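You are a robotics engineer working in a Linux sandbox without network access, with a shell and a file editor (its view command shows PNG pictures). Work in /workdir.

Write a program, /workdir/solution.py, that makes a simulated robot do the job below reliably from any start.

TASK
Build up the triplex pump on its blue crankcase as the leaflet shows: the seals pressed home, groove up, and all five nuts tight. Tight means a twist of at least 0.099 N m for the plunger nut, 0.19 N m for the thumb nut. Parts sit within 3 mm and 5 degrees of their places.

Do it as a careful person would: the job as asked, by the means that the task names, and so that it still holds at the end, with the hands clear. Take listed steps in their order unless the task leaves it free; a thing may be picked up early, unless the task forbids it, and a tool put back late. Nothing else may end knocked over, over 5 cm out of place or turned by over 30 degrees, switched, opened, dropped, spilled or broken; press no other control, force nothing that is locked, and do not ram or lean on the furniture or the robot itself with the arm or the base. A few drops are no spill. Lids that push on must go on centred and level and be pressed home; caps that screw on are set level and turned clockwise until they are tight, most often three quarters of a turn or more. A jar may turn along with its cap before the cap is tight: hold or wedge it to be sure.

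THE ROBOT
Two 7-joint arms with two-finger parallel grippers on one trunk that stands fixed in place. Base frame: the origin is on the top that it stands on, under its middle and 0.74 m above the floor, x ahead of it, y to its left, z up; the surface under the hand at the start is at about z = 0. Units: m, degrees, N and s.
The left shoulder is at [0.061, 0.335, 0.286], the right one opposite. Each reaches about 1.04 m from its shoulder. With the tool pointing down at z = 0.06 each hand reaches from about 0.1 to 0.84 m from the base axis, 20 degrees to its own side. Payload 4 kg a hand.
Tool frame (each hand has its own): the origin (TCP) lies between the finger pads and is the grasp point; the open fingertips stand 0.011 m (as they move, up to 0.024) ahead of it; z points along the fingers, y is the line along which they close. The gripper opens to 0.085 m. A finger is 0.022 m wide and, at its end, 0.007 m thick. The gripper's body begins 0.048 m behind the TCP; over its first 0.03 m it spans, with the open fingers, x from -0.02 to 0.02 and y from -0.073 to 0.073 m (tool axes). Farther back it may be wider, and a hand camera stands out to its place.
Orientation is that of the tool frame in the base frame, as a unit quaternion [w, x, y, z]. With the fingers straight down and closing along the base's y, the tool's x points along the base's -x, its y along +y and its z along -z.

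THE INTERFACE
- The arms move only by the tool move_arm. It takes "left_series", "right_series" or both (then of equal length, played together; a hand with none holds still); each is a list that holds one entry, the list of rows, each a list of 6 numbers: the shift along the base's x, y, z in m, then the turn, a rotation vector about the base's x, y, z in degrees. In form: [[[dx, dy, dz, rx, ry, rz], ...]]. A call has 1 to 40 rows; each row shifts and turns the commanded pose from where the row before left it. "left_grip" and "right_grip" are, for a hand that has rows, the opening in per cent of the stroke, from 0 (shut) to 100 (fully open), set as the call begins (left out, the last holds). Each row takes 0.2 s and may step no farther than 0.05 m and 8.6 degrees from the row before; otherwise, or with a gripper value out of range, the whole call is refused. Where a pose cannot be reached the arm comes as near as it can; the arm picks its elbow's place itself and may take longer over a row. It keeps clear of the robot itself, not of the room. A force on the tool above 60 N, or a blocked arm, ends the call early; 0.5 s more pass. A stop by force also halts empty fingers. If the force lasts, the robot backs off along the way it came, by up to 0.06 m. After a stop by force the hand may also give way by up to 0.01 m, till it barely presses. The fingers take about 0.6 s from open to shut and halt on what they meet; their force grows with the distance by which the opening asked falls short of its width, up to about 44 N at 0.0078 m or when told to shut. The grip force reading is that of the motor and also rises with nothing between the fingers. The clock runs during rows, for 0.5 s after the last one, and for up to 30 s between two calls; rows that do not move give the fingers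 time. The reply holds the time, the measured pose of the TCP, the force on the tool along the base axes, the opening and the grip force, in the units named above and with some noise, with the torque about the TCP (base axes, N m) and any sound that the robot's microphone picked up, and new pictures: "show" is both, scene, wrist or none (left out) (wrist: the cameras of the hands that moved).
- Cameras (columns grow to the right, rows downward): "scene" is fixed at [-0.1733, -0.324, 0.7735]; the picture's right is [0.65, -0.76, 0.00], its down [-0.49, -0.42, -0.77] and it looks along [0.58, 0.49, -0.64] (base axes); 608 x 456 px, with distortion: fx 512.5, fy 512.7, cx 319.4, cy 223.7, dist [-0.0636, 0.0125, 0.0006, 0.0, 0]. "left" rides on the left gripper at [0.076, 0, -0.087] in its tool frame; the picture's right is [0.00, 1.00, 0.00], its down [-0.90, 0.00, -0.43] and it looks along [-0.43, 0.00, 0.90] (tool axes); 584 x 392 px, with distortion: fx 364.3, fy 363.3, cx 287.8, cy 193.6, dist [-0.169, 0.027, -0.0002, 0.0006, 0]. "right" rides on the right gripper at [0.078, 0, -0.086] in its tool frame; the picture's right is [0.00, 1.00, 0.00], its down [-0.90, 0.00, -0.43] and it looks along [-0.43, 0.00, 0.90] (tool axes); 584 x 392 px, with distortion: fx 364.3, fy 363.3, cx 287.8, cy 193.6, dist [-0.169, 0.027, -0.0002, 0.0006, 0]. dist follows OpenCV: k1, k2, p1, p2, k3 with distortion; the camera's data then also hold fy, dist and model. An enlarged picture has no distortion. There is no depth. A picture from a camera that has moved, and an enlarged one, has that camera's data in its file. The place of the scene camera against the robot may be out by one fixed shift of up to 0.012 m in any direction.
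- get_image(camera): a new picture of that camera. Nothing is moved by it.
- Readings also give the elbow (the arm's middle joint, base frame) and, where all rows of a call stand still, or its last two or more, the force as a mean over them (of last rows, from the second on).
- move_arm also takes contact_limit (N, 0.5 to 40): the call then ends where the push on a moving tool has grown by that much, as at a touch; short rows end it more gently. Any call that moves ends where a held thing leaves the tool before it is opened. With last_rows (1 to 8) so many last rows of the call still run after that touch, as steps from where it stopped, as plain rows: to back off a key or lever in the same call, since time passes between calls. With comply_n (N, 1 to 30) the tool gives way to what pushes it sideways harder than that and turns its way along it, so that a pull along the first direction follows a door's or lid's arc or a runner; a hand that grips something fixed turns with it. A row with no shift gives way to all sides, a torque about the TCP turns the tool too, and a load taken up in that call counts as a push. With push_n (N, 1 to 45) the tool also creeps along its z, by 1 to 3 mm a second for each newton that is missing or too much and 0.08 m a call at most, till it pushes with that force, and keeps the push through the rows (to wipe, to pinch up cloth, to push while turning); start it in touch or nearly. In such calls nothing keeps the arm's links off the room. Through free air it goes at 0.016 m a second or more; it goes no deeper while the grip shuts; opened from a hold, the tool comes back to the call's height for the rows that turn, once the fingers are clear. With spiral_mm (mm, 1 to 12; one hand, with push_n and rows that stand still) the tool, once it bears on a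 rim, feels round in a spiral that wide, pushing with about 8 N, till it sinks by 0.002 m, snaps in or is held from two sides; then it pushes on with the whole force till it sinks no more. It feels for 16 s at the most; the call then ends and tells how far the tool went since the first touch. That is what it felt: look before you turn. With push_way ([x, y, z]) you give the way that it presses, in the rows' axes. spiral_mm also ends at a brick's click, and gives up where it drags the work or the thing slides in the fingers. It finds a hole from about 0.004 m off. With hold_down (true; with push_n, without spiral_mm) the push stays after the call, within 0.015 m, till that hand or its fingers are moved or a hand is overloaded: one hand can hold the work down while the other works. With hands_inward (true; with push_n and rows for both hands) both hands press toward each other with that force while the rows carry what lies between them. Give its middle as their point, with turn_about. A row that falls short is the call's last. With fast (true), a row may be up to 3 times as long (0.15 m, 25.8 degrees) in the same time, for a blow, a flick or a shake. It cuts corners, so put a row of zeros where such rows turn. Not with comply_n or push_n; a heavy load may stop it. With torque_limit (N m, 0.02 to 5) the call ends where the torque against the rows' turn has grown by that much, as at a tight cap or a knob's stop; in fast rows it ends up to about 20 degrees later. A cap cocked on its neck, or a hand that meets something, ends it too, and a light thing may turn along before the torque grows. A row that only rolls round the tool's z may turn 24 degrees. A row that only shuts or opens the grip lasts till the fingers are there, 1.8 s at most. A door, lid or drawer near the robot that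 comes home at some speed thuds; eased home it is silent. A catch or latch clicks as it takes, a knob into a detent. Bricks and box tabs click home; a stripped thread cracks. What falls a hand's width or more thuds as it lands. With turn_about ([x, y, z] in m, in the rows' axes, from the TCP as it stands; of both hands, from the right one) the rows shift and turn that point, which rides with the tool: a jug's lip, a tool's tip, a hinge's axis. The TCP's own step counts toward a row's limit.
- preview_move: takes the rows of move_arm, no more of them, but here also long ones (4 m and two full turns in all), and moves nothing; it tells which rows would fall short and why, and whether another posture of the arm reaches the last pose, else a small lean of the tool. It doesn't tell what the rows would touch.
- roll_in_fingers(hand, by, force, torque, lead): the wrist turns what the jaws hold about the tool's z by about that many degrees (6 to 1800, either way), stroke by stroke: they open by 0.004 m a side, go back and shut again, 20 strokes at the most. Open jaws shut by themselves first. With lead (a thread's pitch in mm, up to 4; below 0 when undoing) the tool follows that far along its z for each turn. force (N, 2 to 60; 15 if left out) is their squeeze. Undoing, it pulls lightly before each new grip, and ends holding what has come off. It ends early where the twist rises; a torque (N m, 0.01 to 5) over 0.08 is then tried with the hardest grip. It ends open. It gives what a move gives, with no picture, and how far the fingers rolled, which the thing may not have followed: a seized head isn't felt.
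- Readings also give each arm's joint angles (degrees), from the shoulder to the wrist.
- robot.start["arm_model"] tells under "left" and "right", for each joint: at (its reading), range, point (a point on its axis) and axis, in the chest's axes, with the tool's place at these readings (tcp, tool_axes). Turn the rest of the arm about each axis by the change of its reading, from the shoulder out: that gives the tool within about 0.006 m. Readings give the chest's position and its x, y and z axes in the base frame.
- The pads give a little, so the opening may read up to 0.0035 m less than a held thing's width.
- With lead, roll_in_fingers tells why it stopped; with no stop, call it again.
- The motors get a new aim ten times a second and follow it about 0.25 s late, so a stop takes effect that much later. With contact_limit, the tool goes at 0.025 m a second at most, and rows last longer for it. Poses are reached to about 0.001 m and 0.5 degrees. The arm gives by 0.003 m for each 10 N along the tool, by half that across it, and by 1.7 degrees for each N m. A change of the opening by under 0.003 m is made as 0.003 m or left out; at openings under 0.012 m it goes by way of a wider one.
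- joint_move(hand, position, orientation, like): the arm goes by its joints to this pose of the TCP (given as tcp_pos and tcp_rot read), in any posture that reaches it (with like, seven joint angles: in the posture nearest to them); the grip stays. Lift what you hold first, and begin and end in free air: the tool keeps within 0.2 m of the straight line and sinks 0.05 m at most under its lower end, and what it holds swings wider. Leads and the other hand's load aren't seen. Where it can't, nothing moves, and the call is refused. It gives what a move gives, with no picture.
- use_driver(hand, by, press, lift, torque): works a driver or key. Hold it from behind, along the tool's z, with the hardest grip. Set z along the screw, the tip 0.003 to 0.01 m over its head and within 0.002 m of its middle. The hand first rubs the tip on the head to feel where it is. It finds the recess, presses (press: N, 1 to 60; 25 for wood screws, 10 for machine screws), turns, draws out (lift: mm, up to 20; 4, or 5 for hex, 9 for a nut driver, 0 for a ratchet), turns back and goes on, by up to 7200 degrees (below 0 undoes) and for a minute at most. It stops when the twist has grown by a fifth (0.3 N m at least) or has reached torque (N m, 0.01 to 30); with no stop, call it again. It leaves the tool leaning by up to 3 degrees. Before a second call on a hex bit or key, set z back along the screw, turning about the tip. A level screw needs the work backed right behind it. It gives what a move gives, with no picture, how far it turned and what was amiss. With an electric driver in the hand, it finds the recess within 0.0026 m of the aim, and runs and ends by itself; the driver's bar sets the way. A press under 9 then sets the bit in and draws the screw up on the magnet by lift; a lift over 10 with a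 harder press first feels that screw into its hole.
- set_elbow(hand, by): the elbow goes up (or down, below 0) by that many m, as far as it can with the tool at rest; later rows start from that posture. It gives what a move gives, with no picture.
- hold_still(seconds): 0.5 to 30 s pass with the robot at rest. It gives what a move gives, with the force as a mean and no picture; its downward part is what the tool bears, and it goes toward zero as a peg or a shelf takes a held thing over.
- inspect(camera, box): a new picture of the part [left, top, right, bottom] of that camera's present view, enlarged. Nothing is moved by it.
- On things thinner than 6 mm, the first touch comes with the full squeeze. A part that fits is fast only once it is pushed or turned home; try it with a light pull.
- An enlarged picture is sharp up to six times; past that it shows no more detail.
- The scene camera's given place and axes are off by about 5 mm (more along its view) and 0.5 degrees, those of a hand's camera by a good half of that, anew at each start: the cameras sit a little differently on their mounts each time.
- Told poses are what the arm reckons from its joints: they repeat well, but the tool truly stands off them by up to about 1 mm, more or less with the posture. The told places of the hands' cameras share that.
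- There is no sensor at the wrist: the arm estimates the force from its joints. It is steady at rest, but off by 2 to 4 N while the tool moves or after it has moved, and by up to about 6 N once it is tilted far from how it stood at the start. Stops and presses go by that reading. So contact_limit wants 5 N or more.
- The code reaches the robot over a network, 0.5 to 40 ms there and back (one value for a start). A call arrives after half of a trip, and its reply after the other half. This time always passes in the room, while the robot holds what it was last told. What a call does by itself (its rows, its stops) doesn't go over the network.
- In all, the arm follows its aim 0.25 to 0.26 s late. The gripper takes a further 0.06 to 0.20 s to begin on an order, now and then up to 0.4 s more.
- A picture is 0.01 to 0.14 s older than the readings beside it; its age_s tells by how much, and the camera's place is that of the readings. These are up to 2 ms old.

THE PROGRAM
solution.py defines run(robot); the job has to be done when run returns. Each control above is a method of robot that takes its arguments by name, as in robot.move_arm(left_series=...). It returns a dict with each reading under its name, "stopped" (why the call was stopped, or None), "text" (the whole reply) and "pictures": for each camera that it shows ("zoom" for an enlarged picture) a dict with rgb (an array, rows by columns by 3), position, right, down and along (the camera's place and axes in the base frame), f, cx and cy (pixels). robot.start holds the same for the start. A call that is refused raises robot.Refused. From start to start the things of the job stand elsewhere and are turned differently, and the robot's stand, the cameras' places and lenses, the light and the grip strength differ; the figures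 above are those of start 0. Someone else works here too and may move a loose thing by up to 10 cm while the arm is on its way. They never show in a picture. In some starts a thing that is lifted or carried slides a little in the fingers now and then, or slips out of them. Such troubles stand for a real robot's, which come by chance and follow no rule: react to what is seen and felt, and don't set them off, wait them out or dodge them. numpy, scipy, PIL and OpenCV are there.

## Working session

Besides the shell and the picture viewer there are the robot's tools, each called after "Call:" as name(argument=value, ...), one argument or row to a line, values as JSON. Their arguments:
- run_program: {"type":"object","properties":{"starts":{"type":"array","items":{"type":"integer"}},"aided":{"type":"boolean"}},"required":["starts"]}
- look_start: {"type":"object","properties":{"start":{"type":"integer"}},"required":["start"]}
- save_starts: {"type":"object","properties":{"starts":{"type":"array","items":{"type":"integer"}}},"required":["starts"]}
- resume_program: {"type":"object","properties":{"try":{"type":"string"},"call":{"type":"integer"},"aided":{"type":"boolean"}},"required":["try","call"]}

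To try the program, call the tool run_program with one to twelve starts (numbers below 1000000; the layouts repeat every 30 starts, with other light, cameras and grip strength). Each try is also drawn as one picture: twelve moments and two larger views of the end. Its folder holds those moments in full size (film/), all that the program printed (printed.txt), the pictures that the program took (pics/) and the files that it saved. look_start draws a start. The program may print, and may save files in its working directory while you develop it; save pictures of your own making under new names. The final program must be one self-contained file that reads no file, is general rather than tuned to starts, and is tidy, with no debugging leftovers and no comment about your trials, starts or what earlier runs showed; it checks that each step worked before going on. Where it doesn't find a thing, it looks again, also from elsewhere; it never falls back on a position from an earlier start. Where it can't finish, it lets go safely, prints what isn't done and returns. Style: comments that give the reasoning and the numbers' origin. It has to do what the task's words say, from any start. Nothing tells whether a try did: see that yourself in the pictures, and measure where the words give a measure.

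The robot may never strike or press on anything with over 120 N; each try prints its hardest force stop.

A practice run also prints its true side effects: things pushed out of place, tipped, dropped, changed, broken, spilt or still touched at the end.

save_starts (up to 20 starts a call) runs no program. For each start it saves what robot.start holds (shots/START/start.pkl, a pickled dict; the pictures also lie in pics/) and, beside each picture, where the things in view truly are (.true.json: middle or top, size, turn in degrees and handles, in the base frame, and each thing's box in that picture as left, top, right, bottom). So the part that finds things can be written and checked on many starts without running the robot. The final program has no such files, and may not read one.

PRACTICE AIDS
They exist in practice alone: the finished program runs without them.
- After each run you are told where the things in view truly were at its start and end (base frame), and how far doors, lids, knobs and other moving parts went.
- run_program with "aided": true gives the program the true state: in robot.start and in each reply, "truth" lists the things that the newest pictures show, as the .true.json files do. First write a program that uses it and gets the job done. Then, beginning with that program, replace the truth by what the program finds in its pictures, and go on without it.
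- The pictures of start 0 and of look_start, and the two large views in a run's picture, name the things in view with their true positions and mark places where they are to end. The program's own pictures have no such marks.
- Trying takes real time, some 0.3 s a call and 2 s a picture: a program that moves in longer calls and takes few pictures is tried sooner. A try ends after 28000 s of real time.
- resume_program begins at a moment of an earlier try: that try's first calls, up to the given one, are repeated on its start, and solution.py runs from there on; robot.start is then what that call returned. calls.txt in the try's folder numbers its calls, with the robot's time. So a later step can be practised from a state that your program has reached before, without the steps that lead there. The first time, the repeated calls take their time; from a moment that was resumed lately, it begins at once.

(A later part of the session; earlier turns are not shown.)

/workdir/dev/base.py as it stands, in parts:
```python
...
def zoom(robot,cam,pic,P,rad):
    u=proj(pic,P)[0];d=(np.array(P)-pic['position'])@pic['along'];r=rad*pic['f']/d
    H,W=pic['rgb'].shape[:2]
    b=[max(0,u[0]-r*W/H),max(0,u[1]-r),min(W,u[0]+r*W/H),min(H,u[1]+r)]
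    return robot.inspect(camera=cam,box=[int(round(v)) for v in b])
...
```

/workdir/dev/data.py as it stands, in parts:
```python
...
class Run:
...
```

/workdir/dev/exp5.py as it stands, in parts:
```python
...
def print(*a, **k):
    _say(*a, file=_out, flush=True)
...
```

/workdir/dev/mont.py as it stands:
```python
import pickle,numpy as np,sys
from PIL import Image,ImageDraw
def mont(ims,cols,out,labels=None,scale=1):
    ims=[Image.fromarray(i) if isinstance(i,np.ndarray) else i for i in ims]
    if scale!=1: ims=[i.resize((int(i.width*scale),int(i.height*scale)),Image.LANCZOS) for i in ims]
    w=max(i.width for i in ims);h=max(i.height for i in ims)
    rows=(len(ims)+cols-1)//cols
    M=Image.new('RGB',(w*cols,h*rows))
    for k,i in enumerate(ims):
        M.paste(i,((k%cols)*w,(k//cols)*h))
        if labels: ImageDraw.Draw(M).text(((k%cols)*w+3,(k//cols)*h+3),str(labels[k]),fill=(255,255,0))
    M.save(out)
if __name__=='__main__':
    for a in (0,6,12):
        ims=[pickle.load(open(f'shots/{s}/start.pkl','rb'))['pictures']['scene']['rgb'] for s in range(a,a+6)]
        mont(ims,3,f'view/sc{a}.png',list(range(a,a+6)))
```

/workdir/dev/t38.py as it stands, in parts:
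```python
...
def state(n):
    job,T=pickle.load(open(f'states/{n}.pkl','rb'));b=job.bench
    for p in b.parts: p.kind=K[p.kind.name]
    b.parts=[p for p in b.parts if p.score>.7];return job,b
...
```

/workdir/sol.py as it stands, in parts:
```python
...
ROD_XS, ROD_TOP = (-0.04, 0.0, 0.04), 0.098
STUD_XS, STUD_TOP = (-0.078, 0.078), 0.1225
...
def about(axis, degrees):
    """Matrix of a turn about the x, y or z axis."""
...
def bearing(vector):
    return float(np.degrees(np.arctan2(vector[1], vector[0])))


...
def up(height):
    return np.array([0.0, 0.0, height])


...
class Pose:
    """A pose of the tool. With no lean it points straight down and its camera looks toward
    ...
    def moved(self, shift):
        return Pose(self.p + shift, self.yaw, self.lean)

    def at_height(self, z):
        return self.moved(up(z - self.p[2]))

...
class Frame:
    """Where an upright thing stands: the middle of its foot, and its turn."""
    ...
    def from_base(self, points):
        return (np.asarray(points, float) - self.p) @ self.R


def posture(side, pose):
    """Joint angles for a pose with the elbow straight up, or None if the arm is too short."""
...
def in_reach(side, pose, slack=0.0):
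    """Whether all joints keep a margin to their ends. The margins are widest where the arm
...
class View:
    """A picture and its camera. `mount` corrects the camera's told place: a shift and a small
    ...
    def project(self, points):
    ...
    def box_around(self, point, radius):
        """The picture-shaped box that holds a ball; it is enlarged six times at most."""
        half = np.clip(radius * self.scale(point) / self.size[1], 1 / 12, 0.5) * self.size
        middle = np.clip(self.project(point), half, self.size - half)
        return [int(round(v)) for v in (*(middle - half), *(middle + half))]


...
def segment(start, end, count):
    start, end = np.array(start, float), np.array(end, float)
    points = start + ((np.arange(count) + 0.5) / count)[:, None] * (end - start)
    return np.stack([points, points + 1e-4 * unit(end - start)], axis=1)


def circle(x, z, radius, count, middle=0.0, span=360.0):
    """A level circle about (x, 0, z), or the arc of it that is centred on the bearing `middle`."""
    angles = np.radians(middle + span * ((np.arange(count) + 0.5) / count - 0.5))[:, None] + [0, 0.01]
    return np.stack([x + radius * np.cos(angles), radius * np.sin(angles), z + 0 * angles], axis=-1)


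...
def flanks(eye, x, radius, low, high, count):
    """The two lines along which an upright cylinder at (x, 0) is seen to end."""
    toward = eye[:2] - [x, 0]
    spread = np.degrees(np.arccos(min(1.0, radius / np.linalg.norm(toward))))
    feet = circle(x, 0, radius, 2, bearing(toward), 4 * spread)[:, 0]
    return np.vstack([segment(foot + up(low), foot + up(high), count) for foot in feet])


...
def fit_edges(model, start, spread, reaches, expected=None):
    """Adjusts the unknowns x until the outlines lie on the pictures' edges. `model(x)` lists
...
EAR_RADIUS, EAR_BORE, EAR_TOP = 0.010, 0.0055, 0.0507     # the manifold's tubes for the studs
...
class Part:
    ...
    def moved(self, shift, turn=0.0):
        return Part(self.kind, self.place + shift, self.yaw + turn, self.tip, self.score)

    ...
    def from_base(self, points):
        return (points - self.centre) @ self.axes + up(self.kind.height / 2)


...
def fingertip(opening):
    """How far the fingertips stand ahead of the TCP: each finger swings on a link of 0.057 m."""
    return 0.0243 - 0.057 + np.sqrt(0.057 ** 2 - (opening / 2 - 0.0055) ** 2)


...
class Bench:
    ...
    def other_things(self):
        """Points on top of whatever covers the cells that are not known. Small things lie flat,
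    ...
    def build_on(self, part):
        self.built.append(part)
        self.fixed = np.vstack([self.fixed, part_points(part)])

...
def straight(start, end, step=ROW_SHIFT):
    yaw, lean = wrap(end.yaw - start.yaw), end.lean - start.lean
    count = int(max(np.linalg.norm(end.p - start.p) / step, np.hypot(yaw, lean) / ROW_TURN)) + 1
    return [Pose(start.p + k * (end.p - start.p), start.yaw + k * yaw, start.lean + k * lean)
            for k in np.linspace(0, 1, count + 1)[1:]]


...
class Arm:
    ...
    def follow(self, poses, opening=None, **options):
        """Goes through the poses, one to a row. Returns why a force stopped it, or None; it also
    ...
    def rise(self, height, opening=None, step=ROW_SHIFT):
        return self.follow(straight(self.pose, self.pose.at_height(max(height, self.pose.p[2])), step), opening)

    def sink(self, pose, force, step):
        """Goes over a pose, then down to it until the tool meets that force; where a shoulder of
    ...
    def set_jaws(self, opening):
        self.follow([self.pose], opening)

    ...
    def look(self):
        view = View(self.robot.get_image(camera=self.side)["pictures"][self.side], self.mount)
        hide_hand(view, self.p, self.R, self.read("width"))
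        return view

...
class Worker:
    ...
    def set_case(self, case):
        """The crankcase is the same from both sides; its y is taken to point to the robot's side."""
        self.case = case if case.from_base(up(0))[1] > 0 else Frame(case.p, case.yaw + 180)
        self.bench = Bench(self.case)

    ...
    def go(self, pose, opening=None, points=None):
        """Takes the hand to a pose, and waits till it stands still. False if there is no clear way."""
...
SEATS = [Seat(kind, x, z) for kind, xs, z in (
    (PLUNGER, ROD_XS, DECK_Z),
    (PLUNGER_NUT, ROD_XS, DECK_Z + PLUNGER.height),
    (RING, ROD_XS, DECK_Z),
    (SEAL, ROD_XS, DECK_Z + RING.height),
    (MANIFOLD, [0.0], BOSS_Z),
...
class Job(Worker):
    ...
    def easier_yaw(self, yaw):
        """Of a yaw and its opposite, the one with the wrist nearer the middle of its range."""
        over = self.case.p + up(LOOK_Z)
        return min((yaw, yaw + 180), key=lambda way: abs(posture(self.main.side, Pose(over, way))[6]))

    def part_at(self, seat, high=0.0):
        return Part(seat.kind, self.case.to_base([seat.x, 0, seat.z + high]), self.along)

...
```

View /workdir/view/a.png

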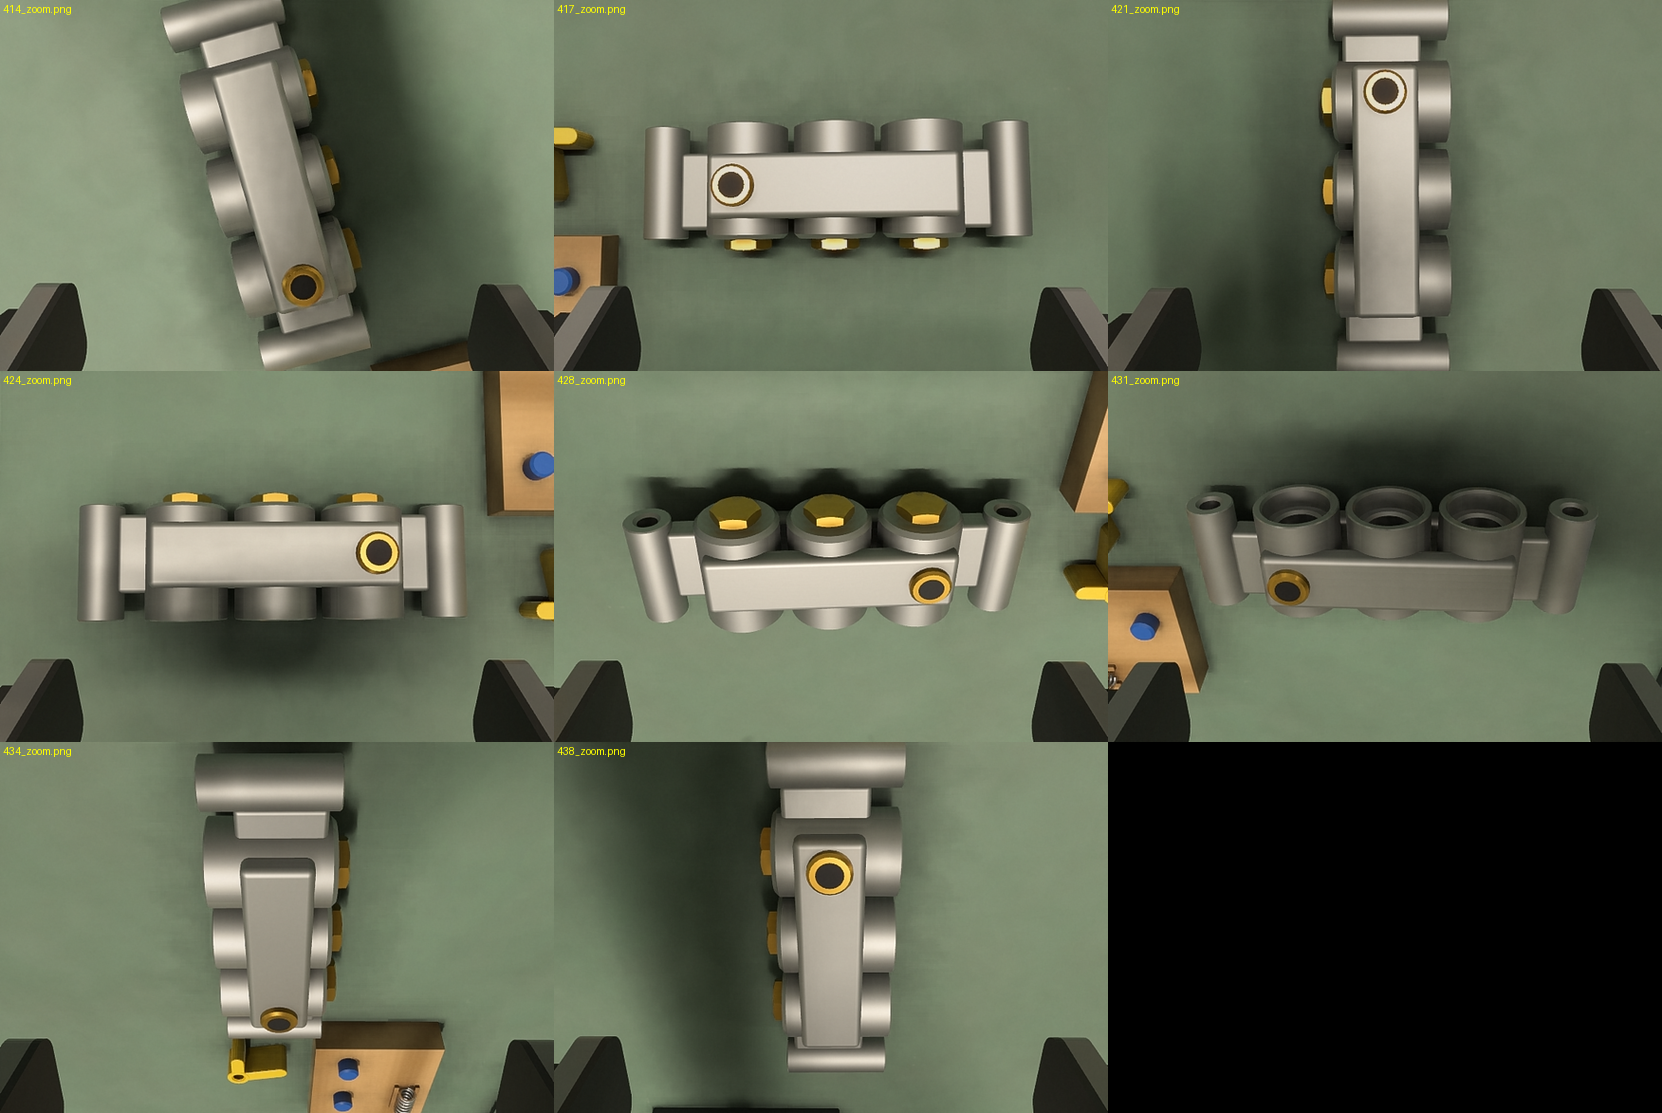

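```bash
cd /workdir && cat > dev/m1.py <<'E'
from data import *
d='runs/035_start154'
mount=pickle.load(open(d+'/state.pkl','rb'))[2]
def load(f,mount=mount):
    j=json.load(open(f[:-4]+'.json'));return View(dict(j,rgb=np.array(Image.open(f).convert('RGB'))),mount)
V=[load(f) for f in sorted(glob.glob(d+'/pics/*zoom.png'))]
def ring_y(x,y,z,r,n):
    c=circle(0,0,r,n); return np.stack([c[...,0]+x,c[...,2]+y,c[...,1]+z],-1)
def pose(x):
    R=about('z',x[3])@about('y',x[4])@about('x',90+x[5]); return R,x[:3]
def outline(v,x,s):
    R,p=pose(x); to=lambda q:(q-up(.028))@R.T+p; eye=(v.eye-p)@R+up(.028)
    rx,rz0,rz1,ry,px,pz,py,pr,hr,ht,pl,plr=s
    toward=bearing(eye)
    E=[]
    for ex in STUD_XS:
        E+=[flanks(eye,ex,.010,.002,.012,6),flanks(eye,ex,.010,.046,.050,3)]
        for z in (0,EAR_TOP):
            vis=(eye[2]>z) if z else (eye[2]<0)
            E.append(circle(ex,z,.010,24) if vis else circle(ex,z,.010,12,bearing(eye-[ex,0,0]),170))
    for hx in ROD_XS:
        E+=[circle(hx,0,hr,16,bearing(eye-[hx,0,0]),140),circle(hx,ht,hr,16,bearing(eye-[hx,0,0]),140)]
        E+=[segment([hx-plr/2,plr*.866,pl],[hx+plr/2,plr*.866,pl],6),segment([hx-plr/2,plr*.866,ht+.001],[hx-plr/2,plr*.866,pl-.001],3),segment([hx+plr/2,plr*.866,ht+.001],[hx+plr/2,plr*.866,pl-.001],3)]
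    E+=[segment([-rx,ry,rz0],[rx,ry,rz0],40),segment([-rx,ry,rz1],[rx,ry,rz1],40),segment([-rx,ry,rz0],[-rx,ry,rz1],10),segment([rx,ry,rz0],[rx,ry,rz1],10)]
    E+=[ring_y(px,py,pz,pr,24)]
    return to(np.vstack(E))
def draw(x,s,out='view/a.png',ks=range(8)):
    ims=[]
    for k in ks:
        v=V[k];im=cv2.resize(v.rgb,None,fx=1.4,fy=1.4,interpolation=cv2.INTER_CUBIC)
        for q in v.project(outline(v,x,s)[:,0]): cv2.circle(im,(int((q[0]+.5)*1.4),int((q[1]+.5)*1.4)),1,(255,0,0),-1)
        ims.append(im)
    mont(ims,2,out)
if __name__=='__main__':
    x=np.array([.578,-.501,.023,136,0,0]);s=np.array([.052,.016,.041,.021,-.043,.029,.0255,.0052,.018,.050,.055,.011])
    draw(x,s,ks=[1,3,4,2])
E
python3 dev/m1.py
```

```text
(no output)
```

View /workdir/view/a.png

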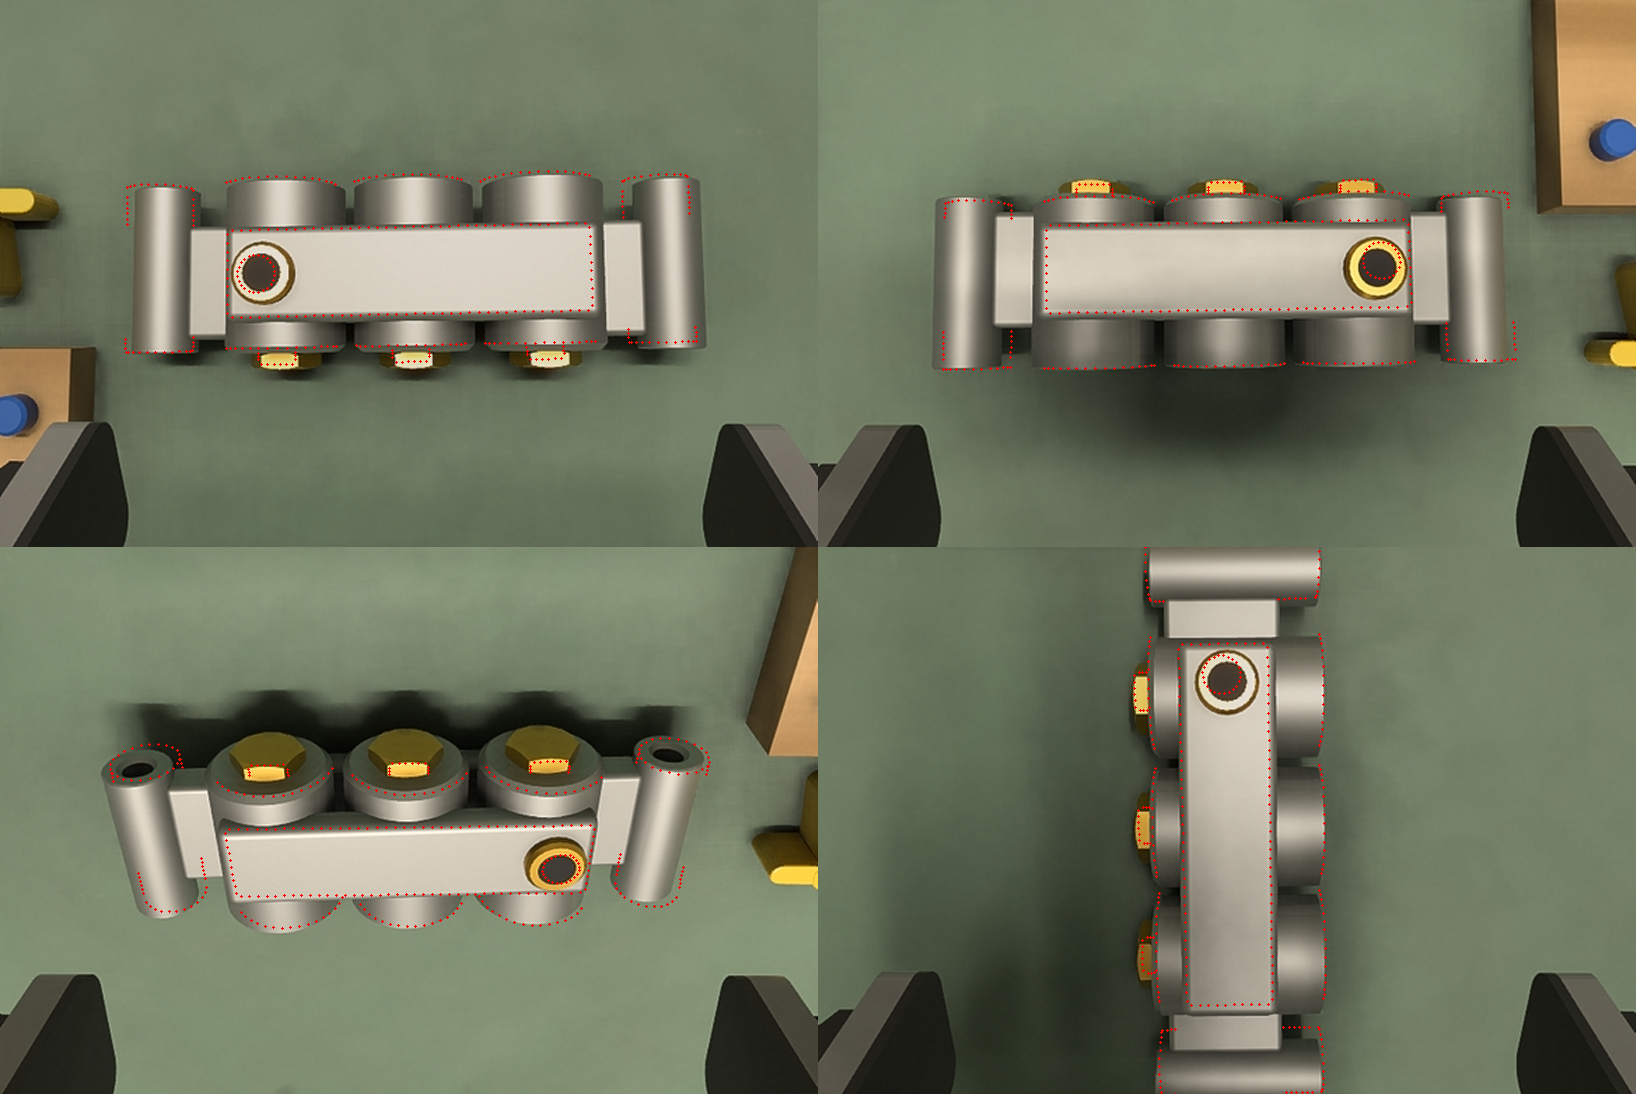

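```bash
cd /workdir && cat > dev/m2.py <<'E'
from m1 import *
x=np.array([.578,-.501,.023,136,0,0]);s=np.array([.052,.016,.041,.021,-.043,.029,.0255,.0052,.018,.050,.055,.011])
def model(y):
    for v,sh in zip(V,y[18:].reshape(-1,3)):
        yield v,outline(v,y[:6],y[6:18])+sh
y=np.r_[x,s,np.zeros(24)]
y,share=fit_edges(model,y,np.r_[[.003]*3,2,3,3,[.0015]*12,[.0004]*24],(8,6,5,4,3,2,2,1.5))
print(y[:6],y[6:18],share);print(y[18:].reshape(-1,3))
draw(y[:6],y[6:18],ks=[1,4,6,2])
E
python3 dev/m2.py
```

```text
[  0.5772  -0.4999   0.0245 135.4301  -2.6732  -0.2394] [ 0.052   0.0158  0.0419  0.0199 -0.042   0.0281  0.0253  0.0054  0.0164  0.051   0.0557  0.0111] 0.7503612716763006
[[ 0.0002 -0.0005 -0.    ]
 [ 0.0006  0.0007  0.0001]
 [-0.0004  0.0003 -0.0002]
 [-0.0004 -0.0005  0.0001]
 [ 0.0004  0.0001  0.    ]
 [-0.0005 -0.0001  0.0002]
 [ 0.0001  0.0001 -0.0002]
 [ 0.      0.0001  0.    ]]
```

View /workdir/view/a.png

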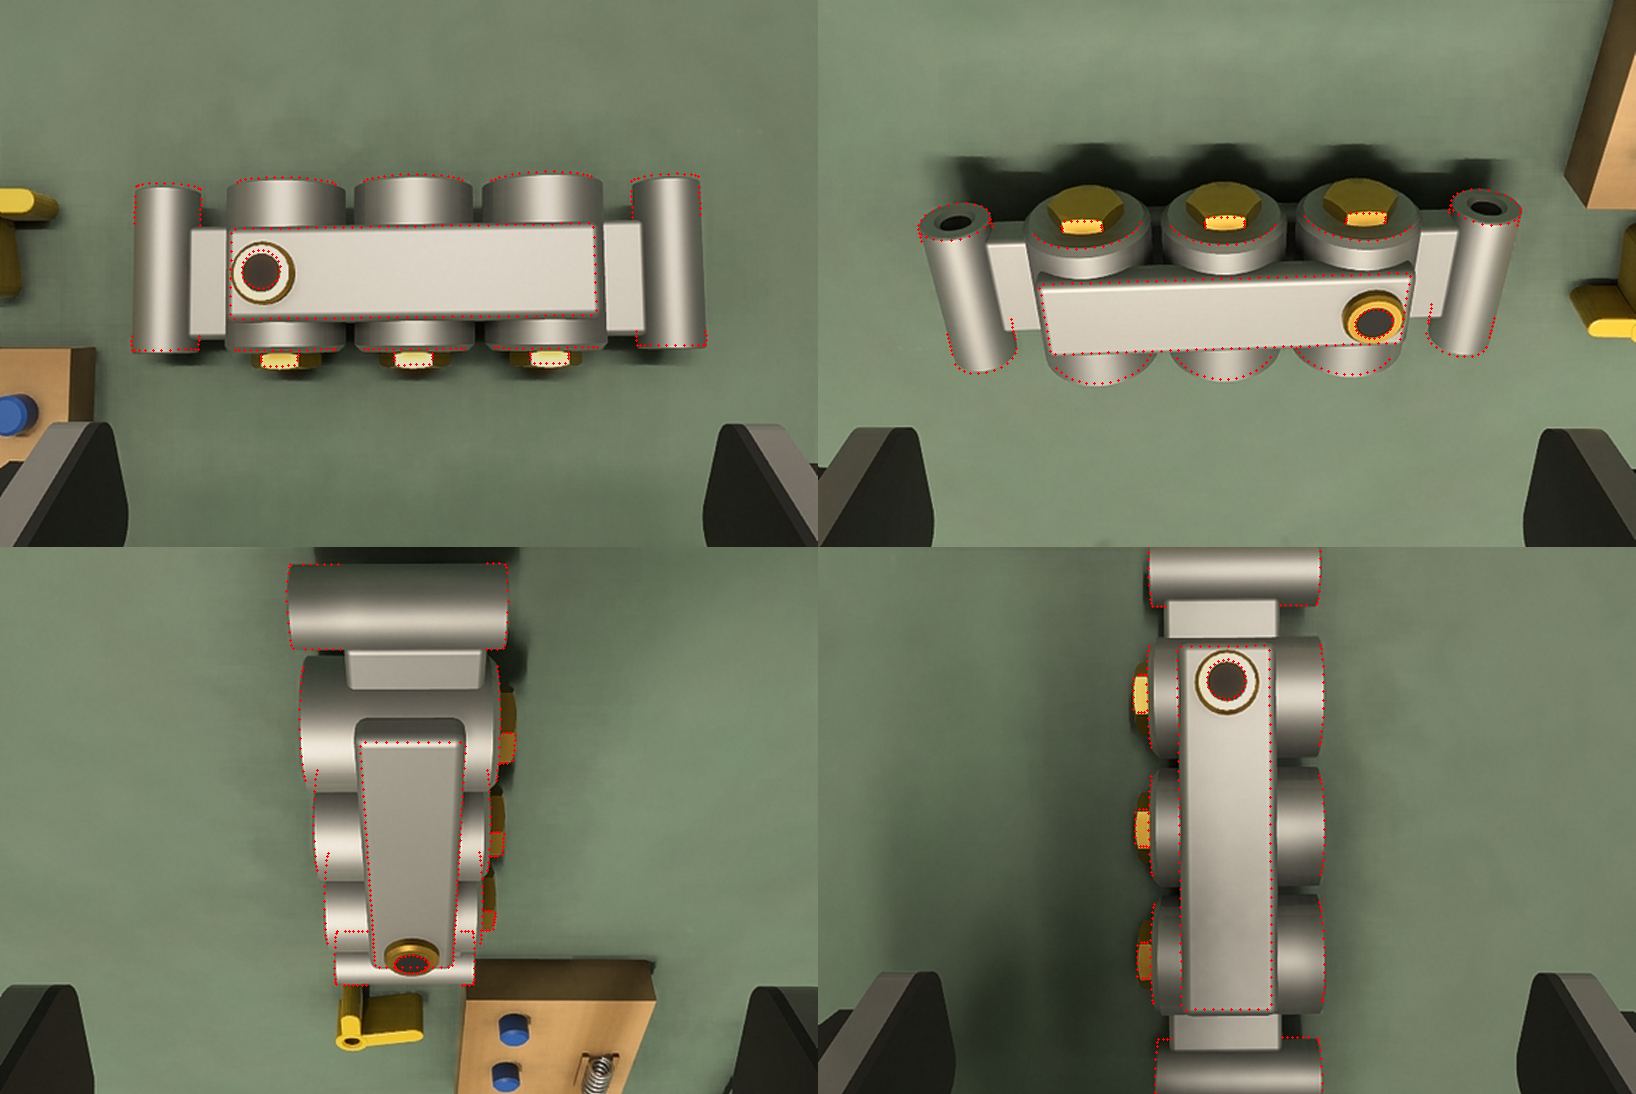

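```bash
cd /workdir && tail -3 runs/035_start154/calls.txt; python3 - <<'E'
import pickle,numpy as np
p,yaw,mount,known=pickle.load(open('runs/035_start154/state.pkl','rb'))
open('dev/st154.py','w').write(f'''
def setup(robot):
    job = Job(robot)
    job.main, job.spare = job.spare, job.main
    job.arm = job.main
    job.set_case(Frame({p.tolist()}, {yaw}))
    job.arm.mount = np.array({mount.tolist()})
    job.bench.known = np.unpackbits(np.frombuffer(bytes.fromhex("{np.packbits(known).tobytes().hex()}"), np.uint8))[:{known.size}].reshape({known.shape}) > 0
    job.bench.others = job.bench.other_things()
    job.along, job.across = (job.easier_yaw(job.case.yaw + turn) for turn in (0, 90))
    for seat in SEATS[:12]: job.bench.build_on(job.part_at(seat))
    job.bench.kinds = {{s.kind for s in SEATS[12:]}}
    return job
''')
E
cat > dev/exp7.py <<'E'

def _run(robot):
    job = setup(robot); arm = job.arm
    c = np.array([0.5772, -0.4999, 0.023]); top = about('z', 45.43)[:, 0]
    pose = Pose(c + 0.036 * top, 225.43).at_height(0.011 + fingertip(0.022))
    print(job.go(pose.moved(up(0.09)), 0.029, job.bench.fixed))
    arm.look()
    print(arm.sink(pose, 10, 0.004))
    arm.follow(straight(pose, pose.moved(-0.003 * top), 0.001))
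    arm.look()
    arm.set_jaws(0.0)
    arm.look()
    def scene():
        j = robot.get_image(camera='scene')['pictures']['scene']; v = View(j)
        robot.inspect(camera='scene', box=v.box_around(arm.p, 0.12))
    scene()
    arm.rise(arm.p[2] + 0.06, step=0.006)
    arm.look(); scene()
    goal = Pose(arm.pose.p + up(0.02), 225.43, -80)
    print('reach', [in_reach(arm.side, p) for p in straight(arm.pose, goal)], posture(arm.side, goal))
    arm.follow(straight(arm.pose, goal) + [goal])
    arm.look(); scene()
    arm.sink(goal.at_height(0.05), 6, 0.0015)
    arm.look(); scene()
    arm.set_jaws(0.029)
    arm.look(); scene()
    arm.rise(arm.p[2] + 0.08, step=0.01)
    scene()
E
cat sol.py dev/harness.py dev/st154.py dev/exp7.py > solution.py
```

```text
391 1490.6 s get_image
392 1490.6 s inspect
393 1491.7 s move_arm
```

Call:
resume_program(
  try="035_start154",
  call=393,
)

```text
start 154: the program ran to its end; ended at 1520 s after 28 calls; force stops 0; side effects: none; picture: runs/036_start154/film.png
truly, at the start (base frame, m): ceramic plunger middle [0.171, -0.36, 0.02], turned -25.0 degrees; brass ring middle [0.598, -0.273, 0.005], turned -108.0 degrees; ceramic plunger middle [0.269, -0.155, 0.02], turned 111.0 degrees; brass ring middle [0.477, -0.517, 0.005], turned -90.0 degrees; ceramic plunger middle [0.299, 0.056, 0.02], turned -75.0 degrees; brass ring middle [0.215, -0.319, 0.005], turned 0.0 degrees; pump manifold middle [0.676, -0.395, 0.028], turned -49.0 degrees; plunger nut middle [0.35, -0.464, 0.007], turned -121.0 degrees; plunger seal middle [0.293, -0.353, 0.005], turned 113.0 degrees; plunger nut middle [0.294, -0.08, 0.007], turned 130.0 degrees; plunger seal middle [0.426, -0.459, 0.005], turned -59.0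 degrees; plunger nut middle [0.35, -0.363, 0.007], turned 173.0 degrees; plunger seal middle [0.448, -0.133, 0.005], turned -32.0 degrees; thumb nut middle [0.195, 0.071, 0.007], turned -156.0 degrees; leaflet middle [0.607, -0.072, 0.133], turned -45.0 degrees; push pin middle [0.694, -0.557, 0.016], turned -45.0 degrees
truly, at the end (base frame, m): ceramic plunger middle [0.389, -0.233, 0.068], turned -32.0 degrees; brass ring middle [0.418, -0.262, 0.053], turned -54.0 degrees; ceramic plunger middle [0.446, -0.29, 0.068], turned 25.0 degrees; brass ring middle [0.446, -0.289, 0.053], turned -119.0 degrees; ceramic plunger middle [0.417, -0.261, 0.068], turned 149.0 degrees; brass ring middle [0.389, -0.234, 0.053], turned -29.0 degrees; pump manifold middle [0.601, -0.477, 0.028], turned -42.0 degrees; plunger nut middle [0.417, -0.262, 0.094], turned -150.0 degrees; plunger seal middle [0.389, -0.233, 0.062], turned 108.0 degrees; plunger nut middle [0.389, -0.233, 0.094], turned -35.0 degrees; plunger seal middle [0.446, -0.29, 0.062], turned -89.0 degrees; plunger nut middle [0.446, -0.29, 0.094], turned 103.0 degrees; plunger seal middle [0.417, -0.262, 0.062], turned -91.0 degrees; thumb nut middle [0.195, 0.071, 0.007], turned -156.0 degrees; push pin middle [0.694, -0.557, 0.016], turned -45.0 degrees; safety catch middle [0.665, -0.605, 0.01], turned -45.0 degrees
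```

```bash
cd /workdir && cp keep/final2.py solution.py; cut -c1-230 runs/036_start154/debug.txt; python3 -c "
import sys; sys.path.insert(0,'dev')
from mont import mont
from PIL import Image
import glob
fs=sorted(f for f in glob.glob('runs/036_start154/pics/*.png') if 'scene' not in f)
mont([Image.open(f).convert('RGB') for f in fs],5,'view/a.png',[f[-13:] for f in fs],0.58)
"
```

```text
   #1 move_ r17 t1495.6 p[ 0.6025 -0.4744  0.1239] F[0.9 1.1 0.6] Tz0.11 w0.0288 q[-14  43   2  77  -1  60  61] 
True
   #3 move_ r25 t1501.1 p[ 0.6026 -0.4746  0.0343] F[-1.1  1.7  0. ] Tz0.03 w0.0288 q[-14  51   1  81  -1  48  61] 
True
   #4 move_ r3 t1502.2 p[ 0.6012 -0.4756  0.0342] F[ 0.1  2.4 -0.4] Tz0.01 w0.0288 q[-14  51   1  81  -1  48  61] 
   #6 move_ r1 t1503.2 p[ 0.6004 -0.4767  0.0347] F[1.1 2.2 0. ] Tz0.0 w0.0216 q[-14  50   1  81  -1  48  61] 
   #10 move_ r10 t1505.7 p[ 0.6008 -0.4761  0.0944] F[ 0.9  1.6 -6. ] Tz0.0 w0.0216 q[-15  46   1  79  -1  56  61] 
reach [True, True, True, True, True, True, True, True, True, False, False] [-48.0753  64.9677   0.      95.0661 -83.2761  81.7987 159.858 ]
   #14 move_ r12 t1508.6 p[ 0.6006 -0.4764  0.1146] F[ 1.1 -1.8 -4.5] Tz0.23 w0.0216 q[-79  82 -55  94 -36  41 134] 
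   #18 move_ r40 t1516.7 p[ 0.6003 -0.4766  0.0662] F[ 0.6 -0.9 -2.6] Tz0.14 w0.0216 q[-78  88 -53  91 -34  41 137] stopped in row 37 (right hand): the force on the tool changed by as much as was asked; the commanded pose now 
   #22 move_ r1 t1517.6 p[ 0.6004 -0.4766  0.0663] F[ 1.6 -1.7  1.1] Tz0.26 w0.0288 q[-78  88 -53  91 -34  41 137] 
   #26 move_ r9 t1519.9 p[ 0.6001 -0.4764  0.1469] F[ 1.4 -0.3  0.4] Tz0.0 w0.0293 q[-80  79 -56  95 -37  41 131] 
real 28 from 18:23:00
```

View /workdir/view/a.png

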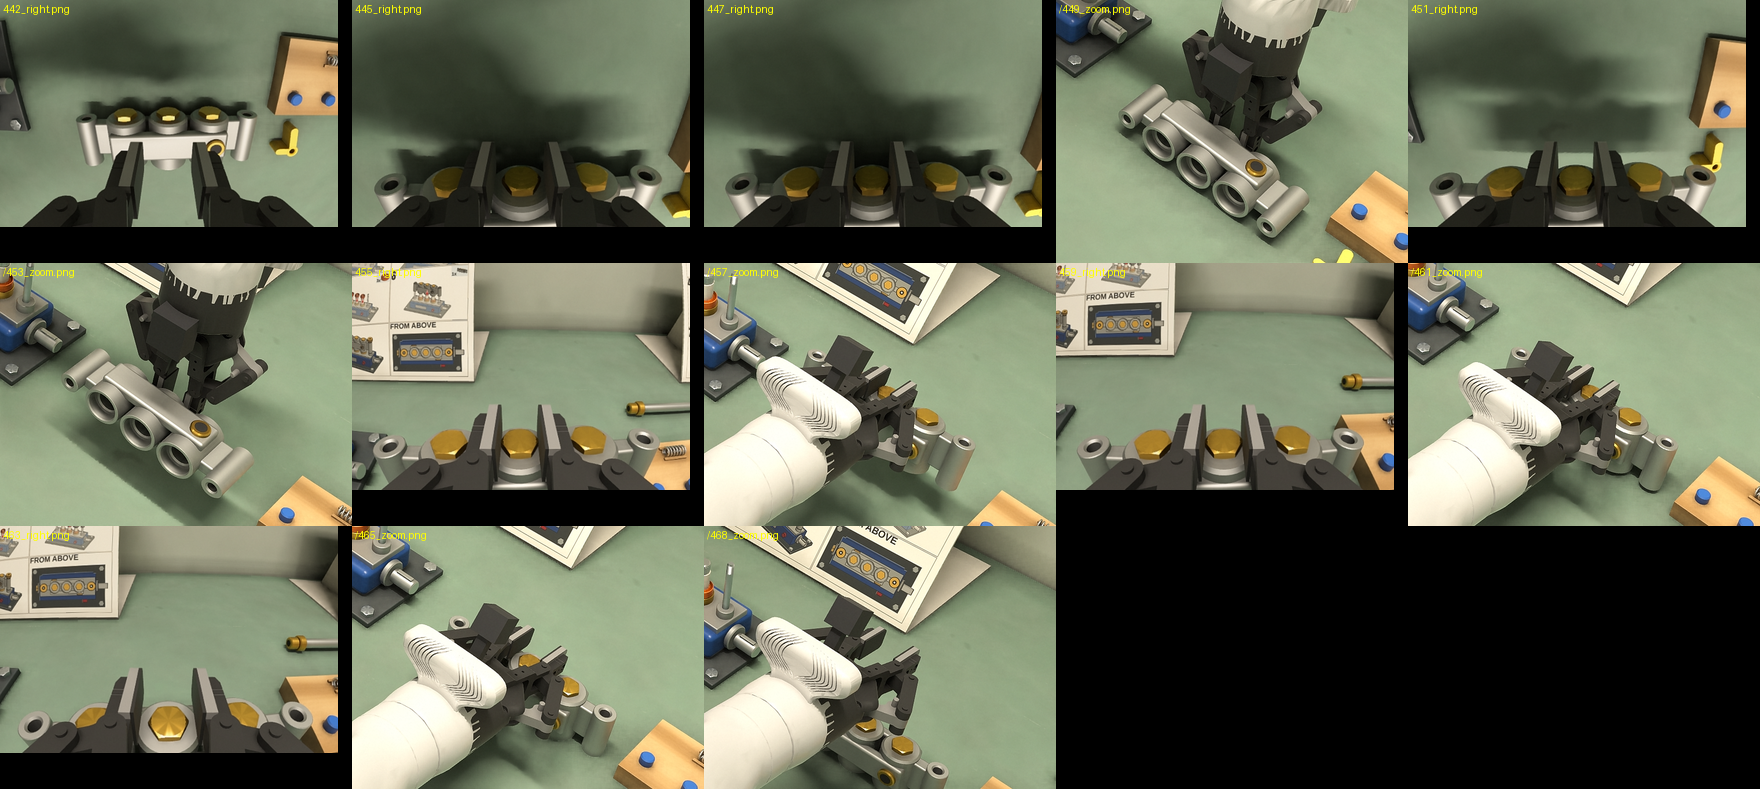

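```bash
cd /workdir && cat > dev/m3.py <<'E'
from data import *
n=0
for d in sorted(glob.glob('runs/0*')):
    if not glob.glob(d+'/log.pkl'): continue
    try: r=Run(d)
    except Exception as e: continue
    n+=1
    for i,(name,a,o) in enumerate(r.log):
        if o.get('stopped') and 'left the tool' in o['stopped'] and name=='move_arm':
            h='left' if 'left_series' in a else 'right'
            p=r.case.from_base(o[h+'_tcp_pos']);w=r.log[i-1][2].get(h+'_width')
            print(d[5:],i,'w',w,'rows',len(a[h+'_series'][0]),o['stopped'][:22],'case frame',p.round(3))
print(n)
E
python3 dev/m3.py; grep -c slipped runs/0*/printed.txt | grep -v ':0'
```

```text
012_start0 311 w 0.0252 rows 3 stopped in row 3 (left case frame [0.361 0.193 0.072]
012_start4 159 w 0.0291 rows 3 stopped in row 3 (righ case frame [-0.221  0.138  0.064]
012_start4 194 w 0.0291 rows 24 stopped in row 4 (righ case frame [-0.137 -0.12   0.159]
012_start4 231 w 0.0 rows 12 stopped in row 1 (righ case frame [-0.073  0.175  0.072]
014_start1 178 w 0.0316 rows 1 stopped in row 1 (left case frame [-0.041 -0.002  0.125]
014_start1 427 w 0.0 rows 1 stopped in row 1 (left case frame [-0.04  -0.001  0.125]
014_start1 446 w 0.0 rows 1 stopped in row 1 (left case frame [-0.04   0.001  0.125]
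014_start4 326 w 0.0291 rows 3 stopped in row 3 (righ case frame [-0.221  0.139  0.064]
014_start4 462 w 0.0177 rows 1 stopped in row 1 (righ case frame [-0.04  -0.001  0.094]
015_start16 353 w 0.022 rows 1 stopped in row 1 (righ case frame [ 0.04  -0.     0.093]
015_start16 369 w 0.022 rows 1 stopped in row 1 (righ case frame [0.04  0.001 0.094]
015_start8 205 w 0.0285 rows 21 stopped in row 1 (righ case frame [-0.092  0.209  0.041]
018_start4 360 w 0.026 rows 3 stopped in row 3 (righ case frame [0.329 0.03  0.07 ]
018_start4 385 w 0.0251 rows 3 stopped in row 3 (righ case frame [-0.199 -0.085  0.068]
019_start24 91 w 0.0275 rows 3 stopped in row 3 (righ case frame [-0.269  0.213  0.065]
020_start10 362 w 0.0252 rows 21 stopped in row 4 (left case frame [0.228 0.036 0.19 ]
021_start23 178 w 0.0289 rows 14 stopped in row 6 (left case frame [-0.015 -0.076  0.14 ]
021_start23 208 w 0.0 rows 17 stopped in row 1 (left case frame [ 0.043 -0.135  0.065]
021_start26 120 w 0.0155 rows 13 stopped in row 7 (left case frame [-0.095  0.154  0.131]
021_start26 401 w 0.026 rows 3 stopped in row 3 (left case frame [0.209 0.029 0.071]
021_start34 339 w 0.0148 rows 12 stopped in row 1 (righ case frame [0.337 0.198 0.07 ]
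021_start34 435 w 0.0252 rows 3 stopped in row 3 (righ case frame [ 0.255 -0.139  0.068]
021_start34 462 w 0.0252 rows 3 stopped in row 3 (righ case frame [ 0.284 -0.156  0.04 ]
64
runs/025_start123/printed.txt:1
runs/032_start129/printed.txt:1
runs/032_start130/printed.txt:2
runs/032_start141/printed.txt:3
runs/034_start151/printed.txt:2
runs/034_start152/printed.txt:1
runs/034_start154/printed.txt:1
```

```bash
cd /workdir && cp -r src keep/src_final2 && grep -n "open_width\|let_go\|MANIFOLD" src/*.py | cut -c1-170
```

```text
src/40_parts.py:22:MANIFOLD = Kind("manifold", "brass", 0.021, 0.056, 0.019, 0.011, 0.025, ())
src/40_parts.py:116:    shifts, best = grid(0.002, 0.006, 0.006), Part(MANIFOLD, foot, score=0.0)
src/40_parts.py:117:    plugs = np.array([circle(x, MANIFOLD.height, 0.007, 8)[:, 0] for x in ROD_XS])
src/40_parts.py:130:                best = Part(MANIFOLD, foot + shifts[score.argmax()], yaw, score=float(score.max()))
src/40_parts.py:153:    found = [match_round(view, materials, kind, foot) for kind in kinds if kind is not MANIFOLD
src/40_parts.py:155:    plugs = feet(MANIFOLD, 0.024) if MANIFOLD in kinds else []
src/45_shape.py:23:    if kind is MANIFOLD:
src/45_shape.py:100:    if kind is not MANIFOLD:
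src/45_shape.py:102:    if kind is not MANIFOLD and kind not in REVERSIBLE:
src/50_space.py:71:    if kind is MANIFOLD:
src/50_space.py:84:    if part.kind is MANIFOLD:
src/50_space.py:100:        self.kinds = (*ROUND_KINDS, MANIFOLD)     # those that are still wanted
src/50_space.py:169:            if (new.kind is MANIFOLD) != (old.kind is MANIFOLD):
src/50_space.py:170:                return new.kind is MANIFOLD
src/50_space.py:174:                  or old.kind is part.kind is MANIFOLD]
src/65_grip.py:15:def open_width(kind):
src/65_grip.py:85:        half = (STUD_XS[1] + EAR_RADIUS, 0.028) if self.kind is MANIFOLD else (radius, radius)
src/65_grip.py:108:    boxes, hover = hand_boxes(open_width(part.kind)), hover_pose(pose)
src/65_grip.py:130:    yaws = part.yaw + np.array([0, 180]) if part.kind is MANIFOLD or part.tip == LYING else np.arange(0, 360, 10)
src/70_work.py:162:        part = identify(arm.look_closely(view, guess.centre, 0.1 if guess.kind is MANIFOLD else 0.04), guess)
src/70_work.py:211:                if self.go(hover_pose(pose), open_width(kind)):
src/70_work.py:223:            turn = wrap(part.yaw - planned.yaw, 180) if kind is MANIFOLD or part.tip == LYING else 0.0
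src/70_work.py:254:        close = arm.look_closely(arm.look(), arm.p + arm.R @ hold.centre, 0.1 if hold.kind is MANIFOLD else 0.03)
src/70_work.py:263:        size = STUD_XS[1] + EAR_RADIUS if kind is MANIFOLD else kind.radius
src/70_work.py:286:                    if part.tip != LYING and hold.kind is not MANIFOLD:
src/70_work.py:300:        self.let_go()
src/70_work.py:304:    def let_go(self):
src/70_work.py:306:        self.arm.set_jaws(open_width(kind))
src/80_job.py:13:    (MANIFOLD, [0.0], BOSS_Z),
src/80_job.py:57:        play = (STUD_TOP if seat.kind in (MANIFOLD, THUMB_NUT) else ROD_TOP + 0.003) - seat.z
src/80_job.py:62:        close = self.arm.look_closely(view, middle, 0.1 if seat.kind is MANIFOLD else 0.045)
src/80_job.py:105:        self.let_go()
src/80_job.py:143:            if not self.go(pose.at_height(max(LOOK_Z, pose.p[2] + 0.04)), open_width(seat.kind)):
src/80_job.py:150:            self.let_go()
src/80_job.py:153:        self.arm.rise(LOOK_Z, open_width(seat.kind), 0.025)
src/80_job.py:161:            arm.set_jaws(open_width(seat.kind))
src/80_job.py:201:                self.let_go()
```

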